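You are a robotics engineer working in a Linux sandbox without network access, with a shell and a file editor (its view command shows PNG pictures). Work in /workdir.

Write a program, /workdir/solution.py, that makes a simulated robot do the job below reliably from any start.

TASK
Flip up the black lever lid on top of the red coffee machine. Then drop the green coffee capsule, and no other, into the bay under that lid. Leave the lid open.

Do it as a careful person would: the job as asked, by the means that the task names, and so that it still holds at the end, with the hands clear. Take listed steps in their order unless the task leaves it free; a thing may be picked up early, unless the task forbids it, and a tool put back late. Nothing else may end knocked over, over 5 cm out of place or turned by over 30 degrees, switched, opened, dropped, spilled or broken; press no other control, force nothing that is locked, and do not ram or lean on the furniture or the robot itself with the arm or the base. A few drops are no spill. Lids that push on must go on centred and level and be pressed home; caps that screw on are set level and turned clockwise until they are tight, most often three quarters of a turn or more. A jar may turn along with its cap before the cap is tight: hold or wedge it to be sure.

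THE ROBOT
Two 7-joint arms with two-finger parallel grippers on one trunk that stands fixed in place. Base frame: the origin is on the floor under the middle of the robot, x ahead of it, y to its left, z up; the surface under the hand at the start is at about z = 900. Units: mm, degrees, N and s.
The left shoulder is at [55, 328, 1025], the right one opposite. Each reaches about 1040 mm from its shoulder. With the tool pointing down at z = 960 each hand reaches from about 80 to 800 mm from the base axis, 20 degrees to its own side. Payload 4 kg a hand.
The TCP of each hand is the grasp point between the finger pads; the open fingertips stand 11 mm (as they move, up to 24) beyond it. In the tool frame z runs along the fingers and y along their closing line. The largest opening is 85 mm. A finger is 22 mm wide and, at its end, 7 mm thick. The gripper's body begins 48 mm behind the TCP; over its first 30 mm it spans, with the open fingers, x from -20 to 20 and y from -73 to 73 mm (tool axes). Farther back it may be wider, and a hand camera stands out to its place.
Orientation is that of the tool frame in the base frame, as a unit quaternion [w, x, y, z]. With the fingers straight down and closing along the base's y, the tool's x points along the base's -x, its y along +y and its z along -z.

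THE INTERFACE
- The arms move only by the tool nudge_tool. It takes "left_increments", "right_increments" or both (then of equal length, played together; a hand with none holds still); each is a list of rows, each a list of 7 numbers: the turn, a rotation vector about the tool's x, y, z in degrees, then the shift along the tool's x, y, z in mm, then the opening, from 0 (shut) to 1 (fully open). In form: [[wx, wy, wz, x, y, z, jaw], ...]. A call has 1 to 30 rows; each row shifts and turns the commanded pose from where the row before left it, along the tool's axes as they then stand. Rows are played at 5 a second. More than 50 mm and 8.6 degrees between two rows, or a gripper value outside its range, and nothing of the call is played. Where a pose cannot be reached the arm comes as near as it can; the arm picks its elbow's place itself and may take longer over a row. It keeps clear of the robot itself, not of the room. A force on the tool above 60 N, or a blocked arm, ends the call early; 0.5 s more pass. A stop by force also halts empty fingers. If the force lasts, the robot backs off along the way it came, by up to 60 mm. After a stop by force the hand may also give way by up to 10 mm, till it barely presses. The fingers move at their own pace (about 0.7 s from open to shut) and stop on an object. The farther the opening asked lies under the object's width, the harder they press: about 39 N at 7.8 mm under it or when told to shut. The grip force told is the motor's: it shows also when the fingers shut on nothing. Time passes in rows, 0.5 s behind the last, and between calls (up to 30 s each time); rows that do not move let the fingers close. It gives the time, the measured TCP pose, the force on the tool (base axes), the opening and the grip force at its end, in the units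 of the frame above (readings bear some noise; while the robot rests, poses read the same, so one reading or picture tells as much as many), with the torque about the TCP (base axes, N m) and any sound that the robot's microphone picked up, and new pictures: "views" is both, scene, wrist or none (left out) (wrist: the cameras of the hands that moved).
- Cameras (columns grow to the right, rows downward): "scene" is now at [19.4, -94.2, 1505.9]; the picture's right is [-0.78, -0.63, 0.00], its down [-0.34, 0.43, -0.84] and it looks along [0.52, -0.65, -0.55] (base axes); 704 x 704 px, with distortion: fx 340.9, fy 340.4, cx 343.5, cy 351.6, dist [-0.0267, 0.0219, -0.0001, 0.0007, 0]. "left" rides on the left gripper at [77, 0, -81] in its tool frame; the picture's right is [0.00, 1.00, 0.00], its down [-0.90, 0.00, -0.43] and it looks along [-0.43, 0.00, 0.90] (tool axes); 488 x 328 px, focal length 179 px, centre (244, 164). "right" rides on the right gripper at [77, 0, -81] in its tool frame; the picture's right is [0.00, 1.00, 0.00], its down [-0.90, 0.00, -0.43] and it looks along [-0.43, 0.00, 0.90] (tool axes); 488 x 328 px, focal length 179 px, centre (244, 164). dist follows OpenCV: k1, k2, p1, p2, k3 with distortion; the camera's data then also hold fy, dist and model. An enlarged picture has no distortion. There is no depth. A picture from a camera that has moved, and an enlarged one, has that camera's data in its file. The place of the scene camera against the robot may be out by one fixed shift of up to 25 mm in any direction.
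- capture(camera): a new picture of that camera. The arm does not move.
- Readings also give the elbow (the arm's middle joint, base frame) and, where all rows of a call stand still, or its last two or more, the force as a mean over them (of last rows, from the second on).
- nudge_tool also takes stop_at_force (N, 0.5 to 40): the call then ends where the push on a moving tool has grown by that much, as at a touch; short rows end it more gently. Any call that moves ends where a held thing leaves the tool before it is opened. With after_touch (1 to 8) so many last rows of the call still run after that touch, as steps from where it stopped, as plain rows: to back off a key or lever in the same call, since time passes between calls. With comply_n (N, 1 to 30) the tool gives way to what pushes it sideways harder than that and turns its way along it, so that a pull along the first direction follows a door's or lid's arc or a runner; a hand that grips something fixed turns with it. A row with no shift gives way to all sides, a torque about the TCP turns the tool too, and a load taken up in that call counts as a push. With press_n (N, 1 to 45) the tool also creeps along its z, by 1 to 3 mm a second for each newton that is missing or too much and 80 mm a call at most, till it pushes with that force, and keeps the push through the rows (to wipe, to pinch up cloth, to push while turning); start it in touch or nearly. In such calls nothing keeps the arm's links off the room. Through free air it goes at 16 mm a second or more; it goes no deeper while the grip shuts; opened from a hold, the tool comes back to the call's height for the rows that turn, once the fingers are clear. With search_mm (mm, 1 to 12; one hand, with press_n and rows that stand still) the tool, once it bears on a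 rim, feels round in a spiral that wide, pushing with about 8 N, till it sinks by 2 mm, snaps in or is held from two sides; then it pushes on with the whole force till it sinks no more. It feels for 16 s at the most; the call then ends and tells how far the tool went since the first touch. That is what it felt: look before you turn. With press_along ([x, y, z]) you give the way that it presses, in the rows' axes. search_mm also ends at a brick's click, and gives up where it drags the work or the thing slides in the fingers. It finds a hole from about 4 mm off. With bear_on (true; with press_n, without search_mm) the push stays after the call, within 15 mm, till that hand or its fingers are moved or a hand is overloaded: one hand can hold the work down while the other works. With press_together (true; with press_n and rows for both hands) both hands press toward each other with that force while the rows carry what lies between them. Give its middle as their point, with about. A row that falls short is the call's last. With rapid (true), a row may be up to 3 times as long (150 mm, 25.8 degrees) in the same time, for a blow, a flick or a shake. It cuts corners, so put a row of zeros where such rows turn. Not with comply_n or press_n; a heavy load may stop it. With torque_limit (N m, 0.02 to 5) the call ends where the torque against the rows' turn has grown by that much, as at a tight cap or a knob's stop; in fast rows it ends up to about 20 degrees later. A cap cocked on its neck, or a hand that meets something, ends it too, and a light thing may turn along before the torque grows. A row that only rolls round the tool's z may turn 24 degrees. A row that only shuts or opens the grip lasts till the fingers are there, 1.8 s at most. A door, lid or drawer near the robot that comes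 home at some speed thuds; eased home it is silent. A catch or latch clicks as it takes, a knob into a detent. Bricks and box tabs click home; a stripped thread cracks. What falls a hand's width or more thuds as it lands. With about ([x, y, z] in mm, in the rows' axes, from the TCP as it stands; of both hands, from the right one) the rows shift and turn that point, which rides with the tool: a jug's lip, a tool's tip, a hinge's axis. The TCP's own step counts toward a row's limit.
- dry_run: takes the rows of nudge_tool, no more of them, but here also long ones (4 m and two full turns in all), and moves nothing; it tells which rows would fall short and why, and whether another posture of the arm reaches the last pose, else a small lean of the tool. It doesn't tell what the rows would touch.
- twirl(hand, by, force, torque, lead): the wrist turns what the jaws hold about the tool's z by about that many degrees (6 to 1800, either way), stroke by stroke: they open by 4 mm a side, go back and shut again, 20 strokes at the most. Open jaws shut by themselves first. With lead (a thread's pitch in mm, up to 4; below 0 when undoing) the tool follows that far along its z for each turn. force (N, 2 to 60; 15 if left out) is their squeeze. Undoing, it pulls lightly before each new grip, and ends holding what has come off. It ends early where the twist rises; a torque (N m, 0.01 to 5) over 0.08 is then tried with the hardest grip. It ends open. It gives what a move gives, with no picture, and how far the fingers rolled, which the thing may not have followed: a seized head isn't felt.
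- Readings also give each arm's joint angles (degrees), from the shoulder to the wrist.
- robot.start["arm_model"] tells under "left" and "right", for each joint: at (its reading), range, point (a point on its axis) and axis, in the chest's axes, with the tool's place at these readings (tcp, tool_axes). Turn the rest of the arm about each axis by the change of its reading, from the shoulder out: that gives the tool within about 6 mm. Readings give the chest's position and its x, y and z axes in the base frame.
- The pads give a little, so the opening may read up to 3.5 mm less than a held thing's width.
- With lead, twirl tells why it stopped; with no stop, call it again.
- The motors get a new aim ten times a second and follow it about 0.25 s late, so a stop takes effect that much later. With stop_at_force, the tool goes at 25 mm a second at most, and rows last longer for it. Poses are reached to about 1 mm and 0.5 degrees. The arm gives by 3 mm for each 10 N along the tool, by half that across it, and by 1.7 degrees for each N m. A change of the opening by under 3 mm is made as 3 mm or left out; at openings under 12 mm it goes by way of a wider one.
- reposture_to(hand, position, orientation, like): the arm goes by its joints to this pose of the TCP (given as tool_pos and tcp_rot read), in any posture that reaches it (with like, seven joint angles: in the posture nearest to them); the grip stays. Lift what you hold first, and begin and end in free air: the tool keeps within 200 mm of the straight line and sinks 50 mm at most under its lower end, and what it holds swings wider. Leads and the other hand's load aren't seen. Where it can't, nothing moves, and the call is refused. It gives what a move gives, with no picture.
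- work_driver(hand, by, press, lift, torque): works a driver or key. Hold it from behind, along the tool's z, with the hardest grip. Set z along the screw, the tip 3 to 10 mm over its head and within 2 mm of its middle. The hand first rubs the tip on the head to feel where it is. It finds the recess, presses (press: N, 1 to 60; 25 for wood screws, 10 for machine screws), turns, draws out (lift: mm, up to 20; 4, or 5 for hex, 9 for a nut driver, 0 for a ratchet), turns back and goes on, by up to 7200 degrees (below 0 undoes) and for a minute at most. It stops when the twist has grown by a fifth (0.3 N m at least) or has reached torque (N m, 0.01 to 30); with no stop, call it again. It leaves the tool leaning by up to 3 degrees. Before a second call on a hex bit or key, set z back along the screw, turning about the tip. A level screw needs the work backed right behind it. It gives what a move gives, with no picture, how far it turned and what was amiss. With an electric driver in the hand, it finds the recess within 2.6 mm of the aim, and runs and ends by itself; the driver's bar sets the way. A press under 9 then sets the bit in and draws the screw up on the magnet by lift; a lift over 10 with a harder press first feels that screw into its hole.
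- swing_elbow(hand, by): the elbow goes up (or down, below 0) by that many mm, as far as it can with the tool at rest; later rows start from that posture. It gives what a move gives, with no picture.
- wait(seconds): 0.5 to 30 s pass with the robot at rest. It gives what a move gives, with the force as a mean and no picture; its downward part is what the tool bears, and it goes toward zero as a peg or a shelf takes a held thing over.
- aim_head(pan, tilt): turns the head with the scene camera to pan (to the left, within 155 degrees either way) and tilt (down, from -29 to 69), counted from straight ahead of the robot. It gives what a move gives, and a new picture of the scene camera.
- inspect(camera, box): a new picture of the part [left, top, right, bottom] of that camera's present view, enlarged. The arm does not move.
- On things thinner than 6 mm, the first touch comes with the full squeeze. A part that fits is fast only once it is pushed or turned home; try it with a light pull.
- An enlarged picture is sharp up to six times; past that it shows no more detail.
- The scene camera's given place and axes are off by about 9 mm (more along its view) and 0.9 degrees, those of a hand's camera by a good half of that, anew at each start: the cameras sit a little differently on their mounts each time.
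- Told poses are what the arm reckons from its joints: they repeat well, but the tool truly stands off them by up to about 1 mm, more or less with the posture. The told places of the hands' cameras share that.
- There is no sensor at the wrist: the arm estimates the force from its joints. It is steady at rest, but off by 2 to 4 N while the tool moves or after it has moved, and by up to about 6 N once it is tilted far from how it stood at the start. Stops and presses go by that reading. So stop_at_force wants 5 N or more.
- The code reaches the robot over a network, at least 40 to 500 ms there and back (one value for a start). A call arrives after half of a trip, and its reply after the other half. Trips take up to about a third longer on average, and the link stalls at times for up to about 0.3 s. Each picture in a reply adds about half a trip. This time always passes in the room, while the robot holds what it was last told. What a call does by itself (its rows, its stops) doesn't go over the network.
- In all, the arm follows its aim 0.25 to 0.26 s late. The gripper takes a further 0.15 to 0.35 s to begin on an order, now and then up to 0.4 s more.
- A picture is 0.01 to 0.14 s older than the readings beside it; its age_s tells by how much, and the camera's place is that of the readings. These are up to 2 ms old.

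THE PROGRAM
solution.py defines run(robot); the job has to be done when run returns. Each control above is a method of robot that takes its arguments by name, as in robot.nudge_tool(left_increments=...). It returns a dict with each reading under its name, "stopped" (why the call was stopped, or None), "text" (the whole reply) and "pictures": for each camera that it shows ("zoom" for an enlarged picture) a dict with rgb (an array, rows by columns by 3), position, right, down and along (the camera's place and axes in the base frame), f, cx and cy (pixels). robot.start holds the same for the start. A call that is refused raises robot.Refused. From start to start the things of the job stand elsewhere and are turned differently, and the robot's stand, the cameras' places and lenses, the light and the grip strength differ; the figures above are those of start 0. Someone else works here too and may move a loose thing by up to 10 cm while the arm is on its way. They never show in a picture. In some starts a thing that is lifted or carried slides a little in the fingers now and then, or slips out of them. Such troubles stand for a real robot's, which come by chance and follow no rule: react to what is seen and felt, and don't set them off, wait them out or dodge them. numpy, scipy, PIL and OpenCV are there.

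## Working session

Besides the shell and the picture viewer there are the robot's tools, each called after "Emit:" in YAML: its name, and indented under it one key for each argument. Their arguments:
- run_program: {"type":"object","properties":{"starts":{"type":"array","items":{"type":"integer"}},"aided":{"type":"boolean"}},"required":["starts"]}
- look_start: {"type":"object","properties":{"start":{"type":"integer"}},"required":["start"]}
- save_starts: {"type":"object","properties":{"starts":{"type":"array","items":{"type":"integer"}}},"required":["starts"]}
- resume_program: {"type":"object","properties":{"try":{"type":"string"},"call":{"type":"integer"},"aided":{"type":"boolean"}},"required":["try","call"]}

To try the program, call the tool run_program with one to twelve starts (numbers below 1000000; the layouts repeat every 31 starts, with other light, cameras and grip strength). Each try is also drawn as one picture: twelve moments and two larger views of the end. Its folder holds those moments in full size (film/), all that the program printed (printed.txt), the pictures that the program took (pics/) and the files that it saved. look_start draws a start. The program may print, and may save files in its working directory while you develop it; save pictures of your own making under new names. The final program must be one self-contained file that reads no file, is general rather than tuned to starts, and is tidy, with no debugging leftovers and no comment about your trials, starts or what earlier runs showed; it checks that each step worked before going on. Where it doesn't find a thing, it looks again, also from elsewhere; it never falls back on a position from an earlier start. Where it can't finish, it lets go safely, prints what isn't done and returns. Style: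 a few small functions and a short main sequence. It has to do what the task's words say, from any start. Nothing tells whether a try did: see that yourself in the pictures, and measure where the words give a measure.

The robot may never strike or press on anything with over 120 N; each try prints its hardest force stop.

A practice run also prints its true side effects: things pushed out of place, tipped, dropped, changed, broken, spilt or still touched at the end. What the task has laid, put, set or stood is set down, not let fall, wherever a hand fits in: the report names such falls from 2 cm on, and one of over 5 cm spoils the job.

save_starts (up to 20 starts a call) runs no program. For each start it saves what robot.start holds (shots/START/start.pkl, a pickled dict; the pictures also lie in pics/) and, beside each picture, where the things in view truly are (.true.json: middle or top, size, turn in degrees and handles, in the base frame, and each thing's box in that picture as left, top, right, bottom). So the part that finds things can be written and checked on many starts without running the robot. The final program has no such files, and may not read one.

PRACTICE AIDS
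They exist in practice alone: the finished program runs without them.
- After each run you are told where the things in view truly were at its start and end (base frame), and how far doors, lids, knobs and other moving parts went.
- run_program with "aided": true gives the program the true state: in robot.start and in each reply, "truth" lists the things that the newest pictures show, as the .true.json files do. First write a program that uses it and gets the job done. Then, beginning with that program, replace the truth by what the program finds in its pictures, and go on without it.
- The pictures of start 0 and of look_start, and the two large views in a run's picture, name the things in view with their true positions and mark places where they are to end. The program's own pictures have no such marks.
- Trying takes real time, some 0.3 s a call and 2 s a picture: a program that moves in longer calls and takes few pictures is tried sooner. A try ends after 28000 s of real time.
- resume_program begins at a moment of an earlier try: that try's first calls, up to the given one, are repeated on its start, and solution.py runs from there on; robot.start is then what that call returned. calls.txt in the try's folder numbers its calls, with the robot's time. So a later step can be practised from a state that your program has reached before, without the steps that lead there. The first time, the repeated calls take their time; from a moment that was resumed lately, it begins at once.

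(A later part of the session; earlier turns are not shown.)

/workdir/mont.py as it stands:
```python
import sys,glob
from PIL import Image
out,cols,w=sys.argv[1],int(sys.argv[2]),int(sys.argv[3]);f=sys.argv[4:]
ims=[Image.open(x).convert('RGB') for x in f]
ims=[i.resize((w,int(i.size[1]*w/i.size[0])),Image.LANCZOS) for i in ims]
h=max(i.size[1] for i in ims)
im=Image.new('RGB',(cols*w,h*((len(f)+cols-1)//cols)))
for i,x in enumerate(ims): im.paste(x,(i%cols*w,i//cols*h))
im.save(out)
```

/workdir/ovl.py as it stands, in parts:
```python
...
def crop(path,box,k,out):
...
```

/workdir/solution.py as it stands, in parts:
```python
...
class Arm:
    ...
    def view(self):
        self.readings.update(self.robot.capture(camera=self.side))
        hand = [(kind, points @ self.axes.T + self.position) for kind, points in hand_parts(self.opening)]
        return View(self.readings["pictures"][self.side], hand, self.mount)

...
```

Emit:
run_program:
  starts: [125,110,113,127,128,130,143,118]

```text
start 125: the program ran to its end; ended at 154 s after 77 calls; force stops 0; side effects: none; picture: runs/017_start125/film.png
truly, at the start (base frame, mm): capsule lid middle [399.0, -830.0, 1142.0], turned to -0.0 degrees (shut 0.0, open 95.0); coffee capsule middle [19.0, -546.0, 913.0], turned 138.0 degrees; front right hob knob middle [435.0, -364.0, 783.0], turned to 0.0 degrees (shut 0.0, open 270.0); back right hob knob middle [441.0, -300.0, 783.0], turned to 0.0 degrees (shut 0.0, open 270.0); oven temperature dial middle [429.0, -439.0, 785.0], turned to 0.0 degrees (shut 0.0, open 300.0); back left hob knob middle [459.0, -90.0, 783.0], turned to 0.0 degrees (shut 0.0, open 270.0)
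truly, at the end (base frame, mm): capsule lid middle [416.0, -903.0, 1209.0], turned to 95.0 degrees (shut 0.0, open 95.0); coffee capsule middle [404.0, -856.0, 1121.0], turned 128.0 degrees; capsule bay top [404.0, -851.0, 1108.0], turned -167.0 degrees; capsule coffee machine middle [423.0, -933.0, 1019.0], turned -167.0 degrees; coffee machine power key middle [393.0, -983.0, 1110.0], slid to -0.0 (shut 0.0, open 3.0)
truly, parts that move: capsule lid turns from 0 (shut) to 95 (open) degrees: -0 at the start, -0 to 95 on the way, 95 at the end; front right hob knob turns from 0 (shut) to 270 (open) degrees: 0 at the start, 0 to 0 on the way, 0 at the end; back right hob knob turns from 0 (shut) to 270 (open) degrees: 0 at the start, 0 to 0 on the way, 0 at the end; oven temperature dial turns from 0 (shut) to 300 (open) degrees: 0 at the start, 0 to 0 on the way, 0 at the end; back left hob knob turns from 0 (shut) to 270 (open) degrees: 0 at the start, 0 to 0 on the way, 0 at the end; coffee machine power key slides from 0 (shut) to 3 (open) mm: -0 at the start, -0 to -0 on the way, -0 at the end; coffee machine lungo key slides from 0 (shut) to 3 (open) mm: -0 at the start, -0 to -0 on the way, -0 at the end; coffee machine espresso key slides from 0 (shut) to 3 (open) mm: -0 at the start, -0 to -0 on the way, -0 at the end
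in [-0.9  0.5 -0.4]
pried [-0.2 -2.   6.9] 42.9 [-0.1 -4.3  8.9] [-0.31  0.19  0.05]
STOP stopped in row 2 (right hand): the held thing left the tool; the commanded pose is now the measured one 44.8 43.5
in [-0.1  0.2  0.1]
pried [-0.2 -0.1  0.7] 44.8 [ 0.  -1.9  1.3] [0.02 0.2  0.25]
moved at 55
down [-0.7 -0.  -0.4]
Done [ 389.1 -787.1  899.3  -76.9   94.1]

start 110: the program ran to its end; ended at 117 s after 55 calls; force stops 0; side effects: none; picture: runs/017_start110/film.png
truly, at the start (base frame, mm): capsule lid middle [391.0, -842.0, 1142.0], turned to -0.0 degrees (shut 0.0, open 95.0); back right hob knob middle [443.0, -313.0, 783.0], turned to 0.0 degrees (shut 0.0, open 270.0); front right hob knob middle [436.0, -378.0, 783.0], turned to 0.0 degrees (shut 0.0, open 270.0); oven temperature dial middle [429.0, -453.0, 785.0], turned to 0.0 degrees (shut 0.0, open 300.0); back left hob knob middle [465.0, -104.0, 783.0], turned to 0.0 degrees (shut 0.0, open 270.0)
truly, at the end (base frame, mm): capsule lid middle [407.0, -916.0, 1209.0], turned to 95.0 degrees (shut 0.0, open 95.0); coffee capsule middle [397.0, -861.0, 1121.0], turned 126.0 degrees; capsule bay top [396.0, -864.0, 1108.0], turned -168.0 degrees; capsule coffee machine middle [413.0, -946.0, 1019.0], turned -168.0 degrees; coffee machine power key middle [383.0, -996.0, 1110.0], slid to -0.0 (shut 0.0, open 3.0)
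truly, parts that move: capsule lid turns from 0 (shut) to 95 (open) degrees: -0 at the start, -0 to 95 on the way, 95 at the end; back right hob knob turns from 0 (shut) to 270 (open) degrees: 0 at the start, 0 to 0 on the way, 0 at the end; front right hob knob turns from 0 (shut) to 270 (open) degrees: 0 at the start, 0 to 0 on the way, 0 at the end; oven temperature dial turns from 0 (shut) to 300 (open) degrees: 0 at the start, 0 to 0 on the way, 0 at the end; back left hob knob turns from 0 (shut) to 270 (open) degrees: 0 at the start, 0 to 0 on the way, 0 at the end; hood speed dial turns from 0 (shut) to 120 (open) degrees: 0 at the start, 0 to 0 on the way, 0 at the end; coffee machine power key slides from 0 (shut) to 3 (open) mm: -0 at the start, -0 to -0 on the way, -0 at the end; coffee machine lungo key slides from 0 (shut) to 3 (open) mm: -0 at the start, -0 to -0 on the way, -0 at the end
in [ 0.8  0.4 -0.2]
pried [-0.1 -0.3  6. ] 46.0 [-1.8 -3.   3.4] [-0.67 -0.6   0.44]
down [ 0.7 -1.  -0.3]
Done [ 382.2 -798.3  900.1  -77.6   96.3]

start 113: the program ran to its end; ended at 113 s after 52 calls; force stops 0; side effects: none; picture: runs/017_start113/film.png
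truly, at the start (base frame, mm): capsule lid middle [169.0, 887.0, 1142.0], turned to -0.0 degrees (shut 0.0, open 95.0); coffee capsule middle [577.0, 535.0, 913.0], turned -49.0 degrees; capsule bay top [177.0, 907.0, 1108.0], turned -23.0 degrees; capsule coffee machine middle [209.0, 984.0, 1019.0], turned -23.0 degrees; oven temperature dial middle [-83.0, 587.0, 785.0], turned to 0.0 degrees (shut 0.0, open 300.0); front right hob knob middle [-132.0, 530.0, 783.0], turned to 0.0 degrees (shut 0.0, open 270.0)
truly, at the end (base frame, mm): capsule lid middle [197.0, 956.0, 1209.0], turned to 95.0 degrees (shut 0.0, open 95.0); coffee capsule middle [182.0, 910.0, 1121.0], turned -10.0 degrees; capsule bay top [177.0, 907.0, 1108.0], turned -23.0 degrees; coffee machine lungo key middle [248.0, 973.0, 1110.0], slid to -0.0 (shut 0.0, open 3.0); coffee machine espresso key middle [174.0, 1004.0, 1110.0], slid to -0.0 (shut 0.0, open 3.0); capsule coffee machine middle [209.0, 984.0, 1019.0], turned -23.0 degrees; coffee machine power key middle [262.0, 1008.0, 1110.0], slid to -0.0 (shut 0.0, open 3.0)
truly, parts that move: capsule lid turns from 0 (shut) to 95 (open) degrees: -0 at the start, -0 to 95 on the way, 95 at the end; oven temperature dial turns from 0 (shut) to 300 (open) degrees: 0 at the start, 0 to 0 on the way, 0 at the end; front right hob knob turns from 0 (shut) to 270 (open) degrees: 0 at the start, 0 to 0 on the way, 0 at the end; coffee machine power key slides from 0 (shut) to 3 (open) mm: -0 at the start, -0 to -0 on the way, -0 at the end; coffee machine lungo key slides from 0 (shut) to 3 (open) mm: -0 at the start, -0 to -0 on the way, -0 at the end; coffee machine espresso key slides from 0 (shut) to 3 (open) mm: -0 at the start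, -0 to -0 on the way, -0 at the end
in [ 0.1 -0.8 -0. ]
pried [1.5 1.6 7.5] 42.9 [ 0.   5.2 12.7] [-0.18 -0.28 -0.1 ]
down [-2.1  0.3 -1. ]
Done [152.5 846.1 899.4  67.6  95.1]

start 127: the program ran to its end; ended at 98 s after 55 calls; force stops 0; side effects: none; picture: runs/017_start127/film.png
truly, at the start (base frame, mm): capsule lid middle [948.0, -156.0, 1142.0], turned to -0.0 degrees (shut 0.0, open 95.0); coffee capsule middle [640.0, -408.0, 913.0], turned -145.0 degrees; coffee capsule middle [718.0, -490.0, 917.0], turned -44.0 degrees; back left hob knob middle [408.0, 352.0, 783.0], turned to 0.0 degrees (shut 0.0, open 270.0); coffee capsule middle [746.0, -461.0, 917.0], turned -44.0 degrees; front left hob knob middle [361.0, 397.0, 783.0], turned to 0.0 degrees (shut 0.0, open 270.0); capsule box middle [747.0, -489.0, 942.0], turned 46.0 degrees; oven function dial middle [303.0, 452.0, 785.0], turned to 0.0 degrees (shut 0.0, open 180.0); coffee capsule middle [747.0, -517.0, 917.0], turned -44.0 degrees; coffee capsule middle [775.0, -488.0, 917.0], turned -44.0 degrees; back right hob knob middle [560.0, 208.0, 783.0], turned to 0.0 degrees (shut 0.0, open 270.0); kitchen roll middle [783.0, -661.0, 1045.0], turned -44.0 degrees
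truly, at the end (base frame, mm): capsule lid middle [1015.0, -189.0, 1209.0], turned to 95.0 degrees (shut 0.0, open 95.0); coffee capsule middle [973.0, -166.0, 1121.0], turned -83.0 degrees; capsule bay top [968.0, -166.0, 1108.0], turned -116.0 degrees; back left hob knob middle [408.0, 352.0, 783.0], turned to 0.0 degrees (shut 0.0, open 270.0); front left hob knob middle [361.0, 397.0, 783.0], turned to 0.0 degrees (shut 0.0, open 270.0); oven function dial middle [303.0, 452.0, 785.0], turned to 0.0 degrees (shut 0.0, open 180.0); back right hob knob middle [560.0, 208.0, 783.0], turned to 0.0 degrees (shut 0.0, open 270.0); capsule coffee machine middle [1043.0, -202.0, 1019.0], turned -116.0 degrees; coffee machine power key middle [1064.0, -256.0, 1110.0], slid to -0.0 (shut 0.0, open 3.0)
truly, parts that move: capsule lid turns from 0 (shut) to 95 (open) degrees: -0 at the start, -0 to 95 on the way, 95 at the end; back left hob knob turns from 0 (shut) to 270 (open) degrees: 0 at the start, 0 to 0 on the way, 0 at the end; front left hob knob turns from 0 (shut) to 270 (open) degrees: 0 at the start, 0 to 0 on the way, 0 at the end; oven function dial turns from 0 (shut) to 180 (open) degrees: 0 at the start, 0 to 0 on the way, 0 at the end; back right hob knob turns from 0 (shut) to 270 (open) degrees: 0 at the start, 0 to 0 on the way, 0 at the end; coffee machine power key slides from 0 (shut) to 3 (open) mm: -0 at the start, -0 to -0 on the way, -0 at the end; coffee machine lungo key slides from 0 (shut) to 3 (open) mm: -0 at the start, -0 to -0 on the way, -0 at the end; coffee machine espresso key slides from 0 (shut) to 3 (open) mm: -0 at the start, -0 to -0 on the way, -0 at the end
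in [-0.1 -0.4 -0.3]
pried [ 1.1 -0.5  6.6] 45.5 [3.5 1.4 7.6] [-0.14 -0.13 -0.14]
moved at 55
down [-0.4 -0.5 -1. ]
Done [ 908.  -136.8  898.8  -25.4   96.8]

start 128: the program ran to its end; ended at 127 s after 51 calls; force stops 0; side effects: none; picture: runs/017_start128/film.png
truly, at the start (base frame, mm): capsule lid middle [897.0, -147.0, 1142.0], turned to -0.0 degrees (shut 0.0, open 95.0); coffee capsule middle [372.0, -361.0, 913.0], turned 157.0 degrees; back left hob knob middle [360.0, 364.0, 783.0], turned to 0.0 degrees (shut 0.0, open 270.0); front left hob knob middle [313.0, 409.0, 783.0], turned to 0.0 degrees (shut 0.0, open 270.0); oven function dial middle [255.0, 464.0, 785.0], turned to 0.0 degrees (shut 0.0, open 180.0); coffee capsule middle [666.0, -480.0, 917.0], turned -44.0 degrees; back right hob knob middle [511.0, 218.0, 783.0], turned to 0.0 degrees (shut 0.0, open 270.0); coffee capsule middle [694.0, -451.0, 917.0], turned -44.0 degrees; capsule box middle [694.0, -479.0, 942.0], turned 46.0 degrees; coffee capsule middle [695.0, -507.0, 917.0], turned -44.0 degrees; front right hob knob middle [558.0, 173.0, 783.0], turned to 0.0 degrees (shut 0.0, open 270.0); coffee capsule middle [722.0, -478.0, 917.0], turned -44.0 degrees
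truly, at the end (base frame, mm): capsule lid middle [964.0, -180.0, 1209.0], turned to 95.0 degrees (shut 0.0, open 95.0); coffee capsule middle [921.0, -154.0, 1121.0], turned -132.0 degrees; capsule bay top [917.0, -157.0, 1108.0], turned -116.0 degrees; back left hob knob middle [360.0, 364.0, 783.0], turned to 0.0 degrees (shut 0.0, open 270.0); front left hob knob middle [313.0, 409.0, 783.0], turned to 0.0 degrees (shut 0.0, open 270.0); oven function dial middle [255.0, 464.0, 785.0], turned to 0.0 degrees (shut 0.0, open 180.0); back right hob knob middle [511.0, 218.0, 783.0], turned to 0.0 degrees (shut 0.0, open 270.0); capsule coffee machine middle [992.0, -193.0, 1019.0], turned -116.0 degrees; front right hob knob middle [558.0, 173.0, 783.0], turned to 0.0 degrees (shut 0.0, open 270.0); coffee machine power key middle [1013.0, -248.0, 1110.0], slid to -0.0 (shut 0.0, open 3.0)
truly, parts that move: capsule lid turns from 0 (shut) to 95 (open) degrees: -0 at the start, -0 to 95 on the way, 95 at the end; back left hob knob turns from 0 (shut) to 270 (open) degrees: 0 at the start, 0 to 0 on the way, 0 at the end; front left hob knob turns from 0 (shut) to 270 (open) degrees: 0 at the start, 0 to 0 on the way, 0 at the end; oven function dial turns from 0 (shut) to 180 (open) degrees: 0 at the start, 0 to 0 on the way, 0 at the end; back right hob knob turns from 0 (shut) to 270 (open) degrees: 0 at the start, 0 to 0 on the way, 0 at the end; front right hob knob turns from 0 (shut) to 270 (open) degrees: 0 at the start, 0 to 0 on the way, 0 at the end; coffee machine power key slides from 0 (shut) to 3 (open) mm: -0 at the start, -0 to -0 on the way, -0 at the end; coffee machine lungo key slides from 0 (shut) to 3 (open) mm: -0 at the start, -0 to -0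 on the way, -0 at the end
in [-0.8 -0.4  0.9]
pried [ 0.9 -0.2  5.8] 45.6 [ 1.8 -1.5  2.7] [ 0.02 -0.5   0.36]
down [-0.4 -0.8 -0.4]
Done [ 858.4 -129.8  899.2  -25.9   95.5]

start 130: the program crashed; ended at 190 s after 111 calls; force stops 0; side effects: paper roll tipped; paper roll was pushed out of place; picture: runs/017_start130/film.png
truly, at the start (base frame, mm): capsule lid middle [889.0, -299.0, 1142.0], turned to -0.0 degrees (shut 0.0, open 95.0); coffee capsule middle [271.0, -620.0, 913.0], turned 58.0 degrees; front left hob knob middle [369.0, 318.0, 783.0], turned to 0.0 degrees (shut 0.0, open 270.0); oven function dial middle [317.0, 379.0, 785.0], turned to 0.0 degrees (shut 0.0, open 180.0); back left hob knob middle [410.0, 268.0, 783.0], turned to 0.0 degrees (shut 0.0, open 270.0); capsule box middle [652.0, -606.0, 942.0], turned 40.0 degrees; back right hob knob middle [545.0, 107.0, 783.0], turned to 0.0 degrees (shut 0.0, open 270.0)
truly, at the end (base frame, mm): front left hob knob middle [369.0, 318.0, 783.0], turned to 0.0 degrees (shut 0.0, open 270.0); oven function dial middle [317.0, 379.0, 785.0], turned to 0.0 degrees (shut 0.0, open 180.0); back left hob knob middle [410.0, 268.0, 783.0], turned to 0.0 degrees (shut 0.0, open 270.0); back right hob knob middle [545.0, 107.0, 783.0], turned to 0.0 degrees (shut 0.0, open 270.0)
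truly, parts that move: capsule lid turns from 0 (shut) to 95 (open) degrees: -0 at the start, -0 to 95 on the way, 95 at the end; front left hob knob turns from 0 (shut) to 270 (open) degrees: 0 at the start, 0 to 0 on the way, 0 at the end; oven function dial turns from 0 (shut) to 180 (open) degrees: 0 at the start, 0 to 0 on the way, 0 at the end; back left hob knob turns from 0 (shut) to 270 (open) degrees: 0 at the start, 0 to 0 on the way, 0 at the end; back right hob knob turns from 0 (shut) to 270 (open) degrees: 0 at the start, 0 to 0 on the way, 0 at the end; coffee machine power key slides from 0 (shut) to 3 (open) mm: -0 at the start, -0 to -0 on the way, -0 at the end; coffee machine lungo key slides from 0 (shut) to 3 (open) mm: -0 at the start, -0 to -0 on the way, -0 at the end; coffee machine espresso key slides from 0 (shut) to 3 (open) mm: -0 at the start, -0 to -0 on the way, -0 at the end
in [-0.5 -0.  -0.2]
pried [ 0.9 -0.4  6.1] 45.6 [5.3 3.2 4.6] [-0.21 -0.07 -0.26]
STOP stopped (right hand): the held thing left the tool; the commanded pose is now the measured one 0.0 89.0
Trying again: the fingers are empty.
moved at 190
moved at 190
STOP stopped (right hand): the held thing left the tool; the commanded pose is now the measured one 0.0 139.1
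Trying again: the fingers are empty.
Traceback (most recent call last):
  File "solution.py", line 659, in run
    machine = load_capsule(arm, machine)
  File "solution.py", line 639, in load_capsule
    if not pick_capsule(arm, machine, find_capsule(arm, machine)):
                                      ~~~~~~~~~~~~^^^^^^^^^^^^^^
  File "solution.py", line 510, in find_capsule
    raise Trouble("the green capsule is nowhere within reach")
<run_path>.Trouble: the green capsule is nowhere within reach

start 143: the program ran to its end; ended at 106 s after 56 calls; force stops 0; side effects: none; picture: runs/017_start143/film.png
truly, at the start (base frame, mm): capsule lid middle [901.0, -144.0, 1142.0], turned to -0.0 degrees (shut 0.0, open 95.0); coffee capsule middle [402.0, -393.0, 913.0], turned -107.0 degrees; back left hob knob middle [350.0, 353.0, 783.0], turned to 0.0 degrees (shut 0.0, open 270.0); front left hob knob middle [302.0, 397.0, 783.0], turned to 0.0 degrees (shut 0.0, open 270.0); oven function dial middle [243.0, 450.0, 785.0], turned to 0.0 degrees (shut 0.0, open 180.0); back right hob knob middle [506.0, 212.0, 783.0], turned to 0.0 degrees (shut 0.0, open 270.0); coffee capsule middle [679.0, -482.0, 917.0], turned -42.0 degrees; coffee capsule middle [706.0, -452.0, 917.0], turned -42.0 degrees; capsule box middle [707.0, -481.0, 942.0], turned 48.0 degrees; front right hob knob middle [554.0, 168.0, 783.0], turned to 0.0 degrees (shut 0.0, open 270.0); coffee capsule middle [709.0, -509.0, 917.0], turned -42.0 degrees; coffee capsule middle [736.0, -479.0, 917.0], turned -42.0 degrees
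truly, at the end (base frame, mm): capsule lid middle [969.0, -175.0, 1209.0], turned to 95.0 degrees (shut 0.0, open 95.0); coffee capsule middle [926.0, -151.0, 1121.0], turned -24.0 degrees; capsule bay top [921.0, -153.0, 1108.0], turned -114.0 degrees; back left hob knob middle [350.0, 353.0, 783.0], turned to 0.0 degrees (shut 0.0, open 270.0); front left hob knob middle [302.0, 397.0, 783.0], turned to 0.0 degrees (shut 0.0, open 270.0); oven function dial middle [243.0, 450.0, 785.0], turned to 0.0 degrees (shut 0.0, open 180.0); back right hob knob middle [506.0, 212.0, 783.0], turned to 0.0 degrees (shut 0.0, open 270.0); capsule coffee machine middle [997.0, -187.0, 1019.0], turned -114.0 degrees; front right hob knob middle [554.0, 168.0, 783.0], turned to 0.0 degrees (shut 0.0, open 270.0); coffee machine power key middle [1020.0, -241.0, 1110.0], slid to -0.0 (shut 0.0, open 3.0)
truly, parts that move: capsule lid turns from 0 (shut) to 95 (open) degrees: -0 at the start, -0 to 95 on the way, 95 at the end; back left hob knob turns from 0 (shut) to 270 (open) degrees: 0 at the start, 0 to 0 on the way, 0 at the end; front left hob knob turns from 0 (shut) to 270 (open) degrees: 0 at the start, 0 to 0 on the way, 0 at the end; oven function dial turns from 0 (shut) to 180 (open) degrees: 0 at the start, 0 to 0 on the way, 0 at the end; back right hob knob turns from 0 (shut) to 270 (open) degrees: 0 at the start, 0 to 0 on the way, 0 at the end; front right hob knob turns from 0 (shut) to 270 (open) degrees: 0 at the start, 0 to 0 on the way, 0 at the end; coffee machine power key slides from 0 (shut) to 3 (open) mm: -0 at the start, -0 to -0 on the way, -0 at the end; coffee machine lungo key slides from 0 (shut) to 3 (open) mm: -0 at the start, -0 to -0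 on the way, -0 at the end
in [-0.  -0.3  0.2]
pried [0.9 0.3 6.5] 45.5 [ 4.4 -0.8  4.4] [-0.24 -0.36  0.02]
moved at 55
down [-0.3  0.3 -0.6]
Done [ 861.1 -125.   899.5  -24.1   95. ]

start 118: the program crashed; ended at 191 s after 106 calls; force stops 0; side effects: none; picture: runs/017_start118/film.png
truly, at the start (base frame, mm): capsule lid middle [563.0, -721.0, 1142.0], turned to -0.0 degrees (shut 0.0, open 95.0); coffee capsule middle [90.0, -579.0, 913.0], turned 63.0 degrees; coffee capsule middle [173.0, -831.0, 917.0], turned -83.0 degrees; coffee capsule middle [213.0, -827.0, 917.0], turned -83.0 degrees; capsule box middle [196.0, -849.0, 942.0], turned 7.0 degrees; coffee capsule middle [178.0, -871.0, 917.0], turned -83.0 degrees; coffee capsule middle [218.0, -866.0, 917.0], turned -83.0 degrees; kitchen roll middle [113.0, -1005.0, 1045.0], turned -83.0 degrees; oven function dial middle [455.0, 159.0, 785.0], turned to 0.0 degrees (shut 0.0, open 180.0); beige pot middle [294.0, -1003.0, 1003.0], turned -83.0 degrees; front left hob knob middle [465.0, 79.0, 783.0], turned to 0.0 degrees (shut 0.0, open 270.0)
truly, at the end (base frame, mm): oven function dial middle [455.0, 159.0, 785.0], turned to 0.0 degrees (shut 0.0, open 180.0); front left hob knob middle [465.0, 79.0, 783.0], turned to 0.0 degrees (shut 0.0, open 270.0)
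truly, parts that move: capsule lid turns from 0 (shut) to 95 (open) degrees: -0 at the start, -0 to 95 on the way, 95 at the end; oven function dial turns from 0 (shut) to 180 (open) degrees: 0 at the start, 0 to 0 on the way, 0 at the end; front left hob knob turns from 0 (shut) to 270 (open) degrees: 0 at the start, 0 to 0 on the way, 0 at the end; coffee machine power key slides from 0 (shut) to 3 (open) mm: -0 at the start, -0 to -0 on the way, -0 at the end; coffee machine lungo key slides from 0 (shut) to 3 (open) mm: -0 at the start, -0 to -0 on the way, -0 at the end; coffee machine espresso key slides from 0 (shut) to 3 (open) mm: -0 at the start, -0 to -0 on the way, -0 at the end; pan cupboard door turns from 0 (shut) to 92 (open) degrees: 0 at the start, 0 to 0 on the way, 0 at the end; oven temperature dial turns from 0 (shut) to 300 (open) degrees: 0 at the start, 0 to 0 on the way, 0 at the end
in [1.  0.3 0.3]
pried [ 0.3 -1.3  5.3] 45.5 [ 2.  -0.8  6.3] [-0.37  0.14  0.  ]
STOP stopped (right hand): the held thing left the tool; the commanded pose is now the measured one 0.0 80.3
Trying again: the fingers are empty.
down [-0.5 -0.2 -0.2]
REFUSED it found no way there; nothing moved
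REFUSED it found no way there; nothing moved
Traceback (most recent call last):
  File "solution.py", line 659, in run
    machine = load_capsule(arm, machine)
  File "solution.py", line 639, in load_capsule
    if not pick_capsule(arm, machine, find_capsule(arm, machine)):
                                      ~~~~~~~~~~~~^^^^^^^^^^^^^^
  File "solution.py", line 510, in find_capsule
    raise Trouble("the green capsule is nowhere within reach")
<run_path>.Trouble: the green capsule is nowhere within reach
```

View /workdir/runs/017_start130/film.png

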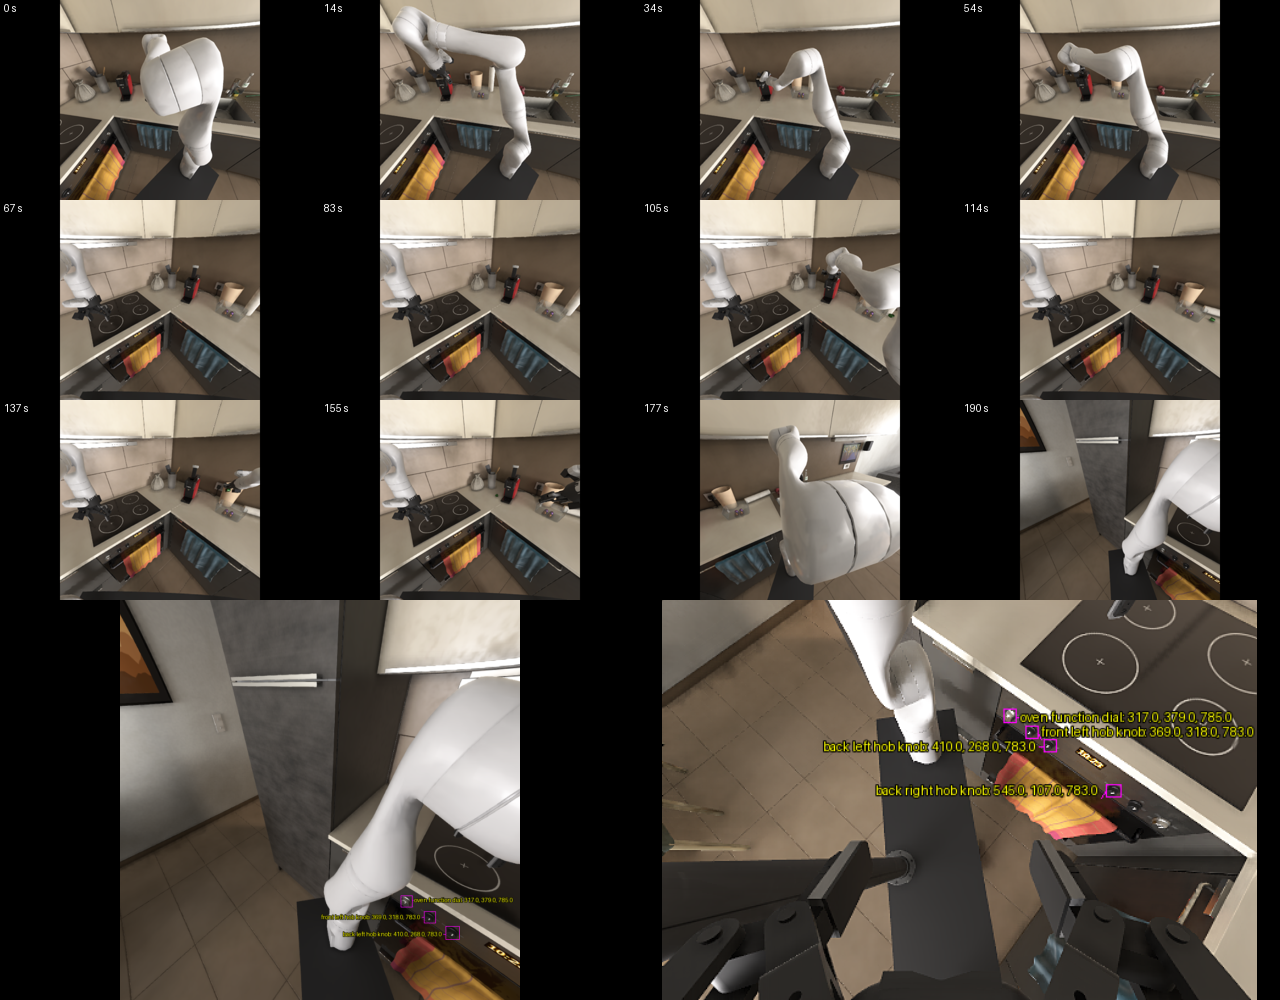

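```bash
cd /workdir && cut -c1-170 runs/017_start130/calls.txt | sed -n 20,112p; ls runs/017_start130/pics | grep png | tr '\n' ' '
```

```text
20 53.8 s reposture_to
21 53.8 s capture
22 54.3 s capture
23 54.4 s capture
24 55.2 s nudge_tool
25 57.8 s reposture_to
26 59.8 s reposture_to
27 59.8 s capture
28 61.4 s aim_head
29 62.2 s nudge_tool
30 65.2 s reposture_to
31 65.3 s capture
32 67.3 s nudge_tool
33 70.4 s reposture_to
34 72.8 s reposture_to
35 75.1 s reposture_to
36 75.1 s capture
37 77.9 s reposture_to
38 78.0 s capture
39 81.1 s nudge_tool
40 81.1 s capture
41 83.4 s nudge_tool
42 83.4 s capture
43 86.5 s nudge_tool
44 89.0 s reposture_to
45 91.4 s nudge_tool
46 92.2 s nudge_tool
47 94.3 s nudge_tool
48 99.4 s reposture_to
49 102.4 s reposture_to
50 104.4 s reposture_to
51 104.5 s capture
52 104.9 s capture
53 105.0 s capture
54 105.1 s capture
55 107.4 s nudge_tool
56 110.8 s reposture_to
57 113.4 s reposture_to
58 113.5 s capture
59 114.3 s nudge_tool
60 114.3 s capture
61 114.5 s capture
62 116.1 s nudge_tool
63 118.3 s reposture_to
64 118.4 s capture
65 119.2 s nudge_tool
66 119.3 s capture
67 120.9 s nudge_tool
68 123.1 s reposture_to
69 123.1 s capture
70 125.6 s reposture_to
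71 125.7 s capture
72 128.8 s nudge_tool
73 128.9 s capture
74 131.3 s nudge_tool
75 131.4 s capture
76 134.4 s nudge_tool
77 137.1 s reposture_to
78 139.1 s reposture_to
79 141.4 s nudge_tool
80 142.2 s nudge_tool
81 144.4 s nudge_tool
82 147.6 s reposture_to
83 147.7 s capture
84 148.2 s capture
85 148.3 s capture
86 148.4 s capture
87 149.2 s nudge_tool
88 151.8 s reposture_to
89 153.7 s reposture_to
90 153.8 s capture
91 154.9 s aim_head
92 155.7 s nudge_tool
93 158.8 s reposture_to
94 158.8 s capture
95 160.4 s aim_head
96 161.3 s nudge_tool
97 163.7 s reposture_to
98 165.7 s reposture_to
99 165.8 s capture
100 167.8 s aim_head
101 168.7 s nudge_tool
102 171.3 s reposture_to
103 174.5 s reposture_to
104 174.5 s capture
105 177.1 s aim_head
106 177.9 s nudge_tool
107 181.2 s reposture_to
108 184.7 s reposture_to
109 187.2 s reposture_to
110 187.3 s capture
111 190.2 s aim_head
000_left.png 000_right.png 000_scene.png 001_scene.png 008_right.png 011_right.png 017_right.png 028_right.png 029_right.png 030_scene.png 035_right.png 036_scene.png 039_right.png 046_right.png 049_right.png 051_right.png 054_right.png 066_right.png 067_right.png 069_right.png 070_scene.png 075_right.png 077_right.png 078_scene.png 081_right.png 083_right.png 087_right.png 089_right.png 092_right.png 094_right.png 104_right.png 105_right.png 106_right.png 107_scene.png 111_right.png 112_scene.png 115_right.png 116_scene.png 120_right.png 121_scene.png 125_right.png 126_scene.png 132_right.png 133_scene.png 
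```

```bash
cd /workdir && P=runs/017_start130/pics; python mont.py /tmp/m1.png 4 400 $P/039_right.png $P/046_right.png $P/049_right.png $P/054_right.png $P/069_right.png $P/075_right.png $P/077_right.png $P/081_right.png $P/083_right.png $P/087_right.png $P/089_right.png $P/092_right.png $P/094_right.png $P/104_right.png $P/111_right.png $P/115_right.png; python mont.py /tmp/m2.png 3 520 $P/036_scene.png $P/070_scene.png $P/078_scene.png $P/107_scene.png $P/112_scene.png $P/116_scene.png
```

```text
(no output)
```

View /tmp/m1.png

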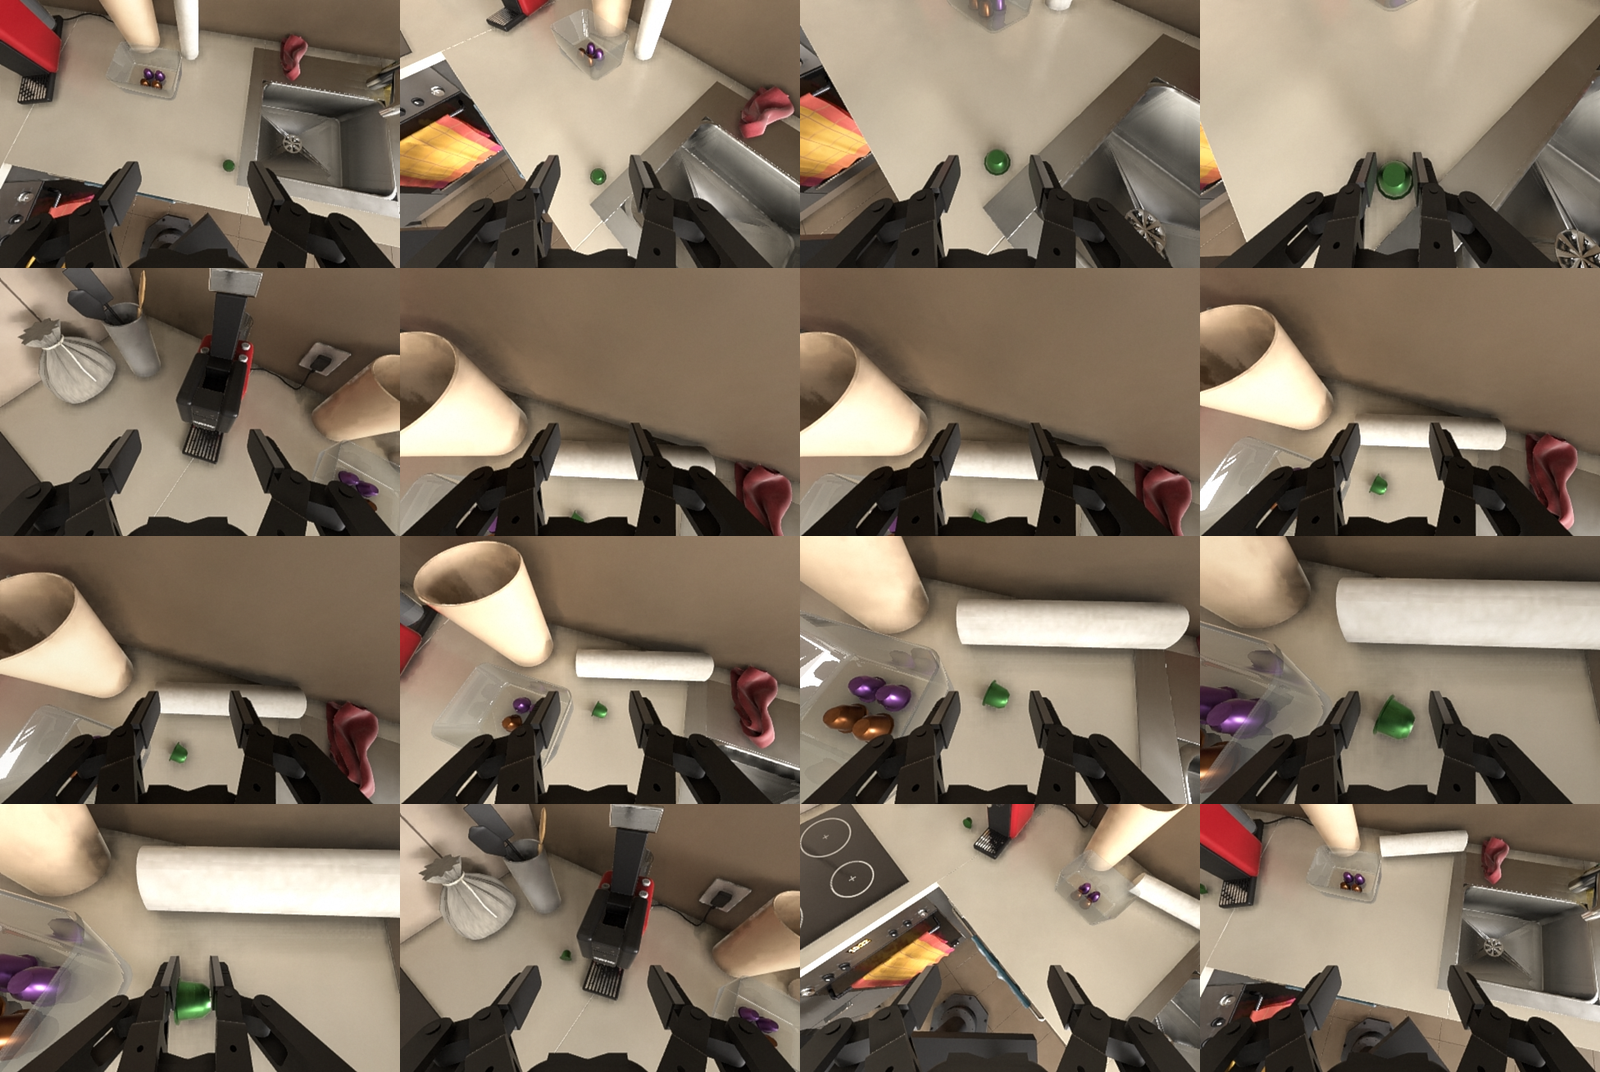

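```bash
cd /workdir && cut -c1-170 runs/017_start118/calls.txt | sed -n 22,80p | tr '\n' ';'; ls runs/017_start118/pics | grep png | tr '\n' ' '; ls runs/017_start130/film runs/017_start130
```

```text
22 49.2 s capture;23 50.1 s nudge_tool;24 52.5 s reposture_to;25 54.8 s reposture_to;26 54.9 s capture;27 57.2 s nudge_tool;28 60.3 s reposture_to;29 62.8 s reposture_to;30 65.7 s reposture_to;31 65.8 s capture;32 68.6 s reposture_to;33 68.7 s capture;34 72.0 s nudge_tool;35 72.1 s capture;36 74.4 s nudge_tool;37 74.6 s capture;38 77.7 s nudge_tool;39 80.3 s reposture_to;40 82.8 s nudge_tool;41 83.6 s nudge_tool;42 85.8 s nudge_tool;43 89.6 s reposture_to;44 92.5 s reposture_to;45 94.7 s reposture_to;46 96.6 s reposture_to;47 96.8 s capture;48 97.3 s capture;49 97.5 s capture;50 97.7 s capture;51 98.7 s nudge_tool;52 102.3 s reposture_to;53 102.5 s capture;54 104.6 s nudge_tool;55 107.5 s reposture_to;56 109.9 s reposture_to;57 112.4 s reposture_to;58 112.5 s capture;59 115.5 s reposture_to;60 115.6 s capture;61 118.8 s nudge_tool;62 119.0 s capture;63 121.3 s nudge_tool;64 121.4 s capture;65 124.5 s nudge_tool;66 128.9 s reposture_to;67 131.9 s reposture_to;68 132.0 s capture;69 132.2 s capture;70 135.0 s reposture_to;71 135.1 s capture;72 137.0 s nudge_tool;73 139.0 s nudge_tool;74 140.3 s nudge_tool;75 142.7 s nudge_tool;76 144.9 s reposture_to;77 147.8 s reposture_to;78 147.9 s capture;79 148.5 s capture;80 148.7 s capture;000_left.png 000_right.png 000_scene.png 001_scene.png 007_right.png 009_right.png 016_right.png 027_right.png 028_right.png 029_scene.png 034_right.png 041_right.png 043_right.png 046_right.png 048_right.png 062_right.png 063_right.png 064_right.png 065_scene.png 068_right.png 075_right.png 077_right.png 080_right.png 082_right.png 087_right.png 088_right.png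 090_right.png 099_right.png 100_right.png 101_right.png 102_scene.png 106_right.png 107_scene.png 110_right.png 111_scene.png 115_right.png 116_scene.png 120_right.png 121_scene.png 126_right.png 127_scene.png runs/017_start130:
calls.txt
film
film.png
pics
printed.txt
solution.py

runs/017_start130/film:
00_0s.png
01_14s.png
02_34s.png
03_54s.png
04_67s.png
05_83s.png
06_105s.png
07_114s.png
08_137s.png
09_155s.png
10_177s.png
11_190s.png
```

```bash
cd /workdir && P=runs/017_start118/pics; python mont.py /tmp/m1.png 4 400 $P/034_right.png $P/041_right.png $P/046_right.png $P/048_right.png $P/063_right.png $P/068_right.png $P/075_right.png $P/077_right.png $P/080_right.png $P/082_right.png $P/087_right.png $P/088_right.png $P/090_right.png $P/099_right.png $P/100_right.png $P/106_right.png
```

```text
(no output)
```

View /tmp/m1.png

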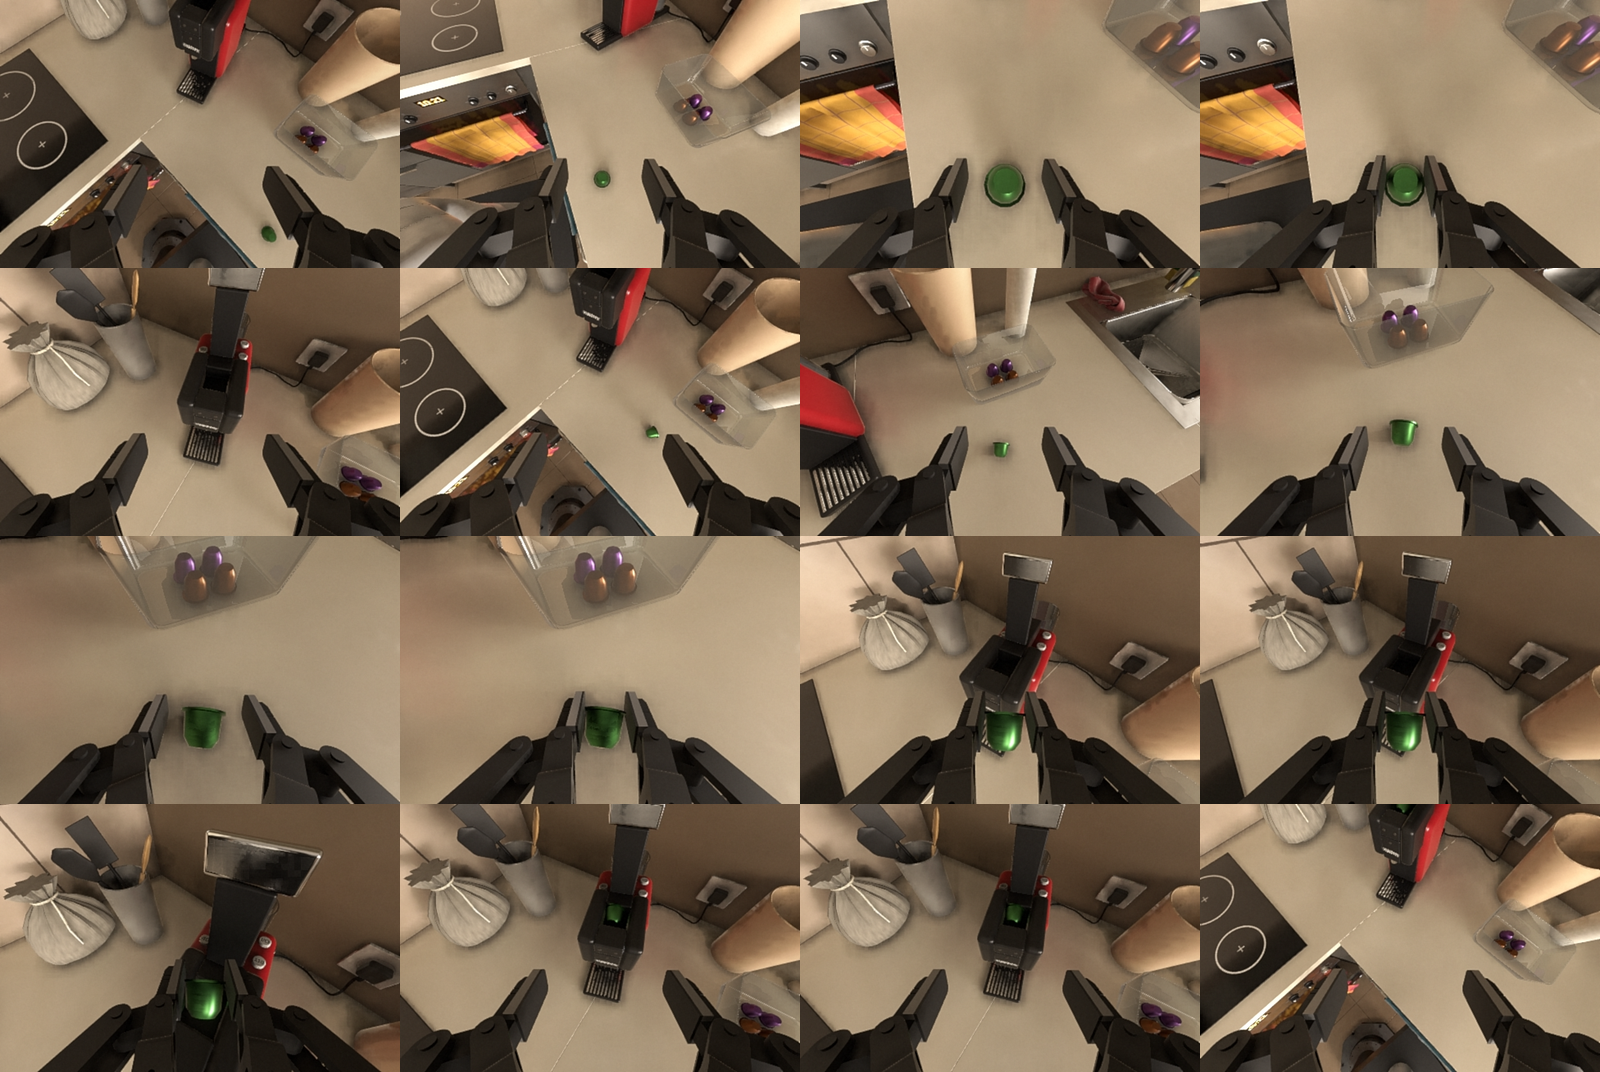

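```bash
cd /workdir && cp solution.py sol_v1.py && cat > mk.sh <<'E'
#!/bin/bash
# mk.sh base exp : solution.py = base + exp
cat $1 $2 > solution.py
E
chmod +x mk.sh
cat > e1.py <<'E'


def show(arm, what=("coffee capsule",)):
    for t in arm.readings.get("truth", []):
        if t["name"] in what: print("  truth", {k: v for k, v in t.items() if k != "box"})


def run(robot):
    arm = Arm(robot, "right")
    v = arm.view()
    print(arm.readings["truth"][:3])
    show(arm)
    robot.inspect(camera="right", box=[200, 80, 320, 180])
E
./mk.sh sol_v1.py e1.py; python - <<'E'
from PIL import Image
a=Image.open('/workdir/runs/017_start130/pics/070_scene.png').crop((404,150,704,450)).resize((600,600))
b=Image.open('/workdir/runs/017_start130/pics/078_scene.png').crop((404,150,704,450)).resize((600,600))
c=Image.new('RGB',(1200,600));c.paste(a,(0,0));c.paste(b,(600,0));c.save('/tmp/m2.png')
E
```

```text
(no output)
```

View /tmp/m2.png

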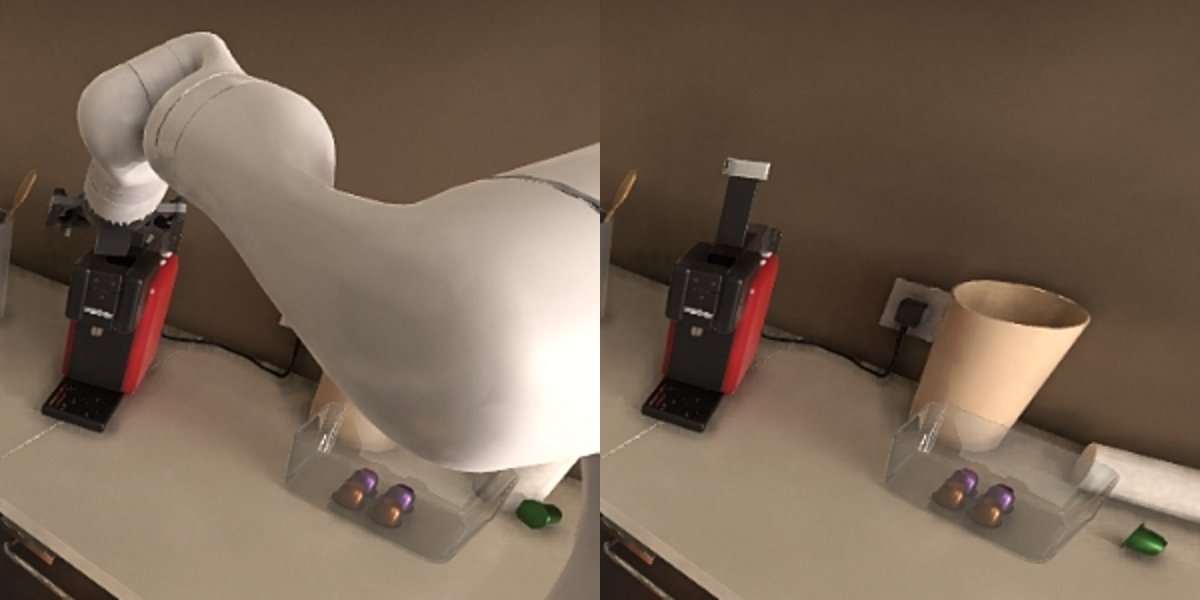

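Emit:
resume_program:
  try: "017_start118"
  call: 78
  aided: true

```text
start 118: the program ran to its end; ended at 148 s after 2 calls; force stops 0; side effects: none; picture: runs/018_start118/film.png
truly, at the start (base frame, mm): capsule lid middle [563.0, -721.0, 1142.0], turned to -0.0 degrees (shut 0.0, open 95.0); coffee capsule middle [90.0, -579.0, 913.0], turned 63.0 degrees; coffee capsule middle [173.0, -831.0, 917.0], turned -83.0 degrees; coffee capsule middle [213.0, -827.0, 917.0], turned -83.0 degrees; capsule box middle [196.0, -849.0, 942.0], turned 7.0 degrees; coffee capsule middle [178.0, -871.0, 917.0], turned -83.0 degrees; coffee capsule middle [218.0, -866.0, 917.0], turned -83.0 degrees; kitchen roll middle [113.0, -1005.0, 1045.0], turned -83.0 degrees; oven function dial middle [455.0, 159.0, 785.0], turned to 0.0 degrees (shut 0.0, open 180.0); beige pot middle [294.0, -1003.0, 1003.0], turned -83.0 degrees; front left hob knob middle [465.0, 79.0, 783.0], turned to 0.0 degrees (shut 0.0, open 270.0)
truly, at the end (base frame, mm): capsule lid middle [594.0, -790.0, 1209.0], turned to 95.0 degrees (shut 0.0, open 95.0); coffee capsule middle [578.0, -744.0, 1124.0], turned -155.0 degrees; capsule bay top [572.0, -742.0, 1108.0], turned -155.0 degrees; coffee machine lungo key middle [573.0, -838.0, 1110.0], slid to -0.0 (shut 0.0, open 3.0); coffee machine espresso key middle [645.0, -805.0, 1110.0], slid to -0.0 (shut 0.0, open 3.0); coffee machine power key middle [589.0, -873.0, 1110.0], slid to -0.0 (shut 0.0, open 3.0); capsule coffee machine middle [607.0, -817.0, 1019.0], turned -155.0 degrees; oven function dial middle [455.0, 159.0, 785.0], turned to 0.0 degrees (shut 0.0, open 180.0); water tank middle [662.0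, -936.0, 1015.0], turned -83.0 degrees; wooden spoon middle [892.0, -787.0, 1049.0], turned -35.0 degrees; serving spoon middle [911.0, -752.0, 1049.0], turned -113.0 degrees; front left hob knob middle [465.0, 79.0, 783.0], turned to 0.0 degrees (shut 0.0, open 270.0)
truly, parts that move: capsule lid turns from 0 (shut) to 95 (open) degrees: -0 at the start, -0 to 95 on the way, 95 at the end; oven function dial turns from 0 (shut) to 180 (open) degrees: 0 at the start, 0 to 0 on the way, 0 at the end; front left hob knob turns from 0 (shut) to 270 (open) degrees: 0 at the start, 0 to 0 on the way, 0 at the end; pan cupboard door turns from 0 (shut) to 92 (open) degrees: 0 at the start, 0 to 0 on the way, 0 at the end; oven temperature dial turns from 0 (shut) to 300 (open) degrees: 0 at the start, 0 to 0 on the way, 0 at the end; coffee machine lungo key slides from 0 (shut) to 3 (open) mm: -0 at the start, -0 to -0 on the way, -0 at the end; coffee machine espresso key slides from 0 (shut) to 3 (open) mm: -0 at the start, -0 to -0 on the way, -0 at the end; coffee machine power key slides from 0 (shut) to 3 (open) mm: -0 at the start, -0 to -0 on the way, -0 at the end
[{'name': 'capsule lid', 'centre': [594.0, -790.0, 1209.0], 'handles': [[596.0, -794.0, 1253.0]], 'moves': 'turns', 'axis': [0.91, 0.42, 0.0], 'pivot': [591.0, -783.0, 1141.0], 'now': 95.0, 'shut_open': [0.0, 95.0]}, {'name': 'coffee capsule', 'centre': [578.0, -744.0, 1124.0], 'size': [33.0, 31.0, 27.0], 'yaw': -155.0, 'tilt': 90, 'foot_top_z': [1101.0, 1146.0]}, {'name': 'capsule bay', 'top': [572.0, -742.0, 1108.0], 'size': [42.0, 44.0], 'yaw': -155.0}]
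  truth {'name': 'coffee capsule', 'centre': [578.0, -744.0, 1124.0], 'size': [33.0, 31.0, 27.0], 'yaw': -155.0, 'tilt': 90, 'foot_top_z': [1101.0, 1146.0]}
```

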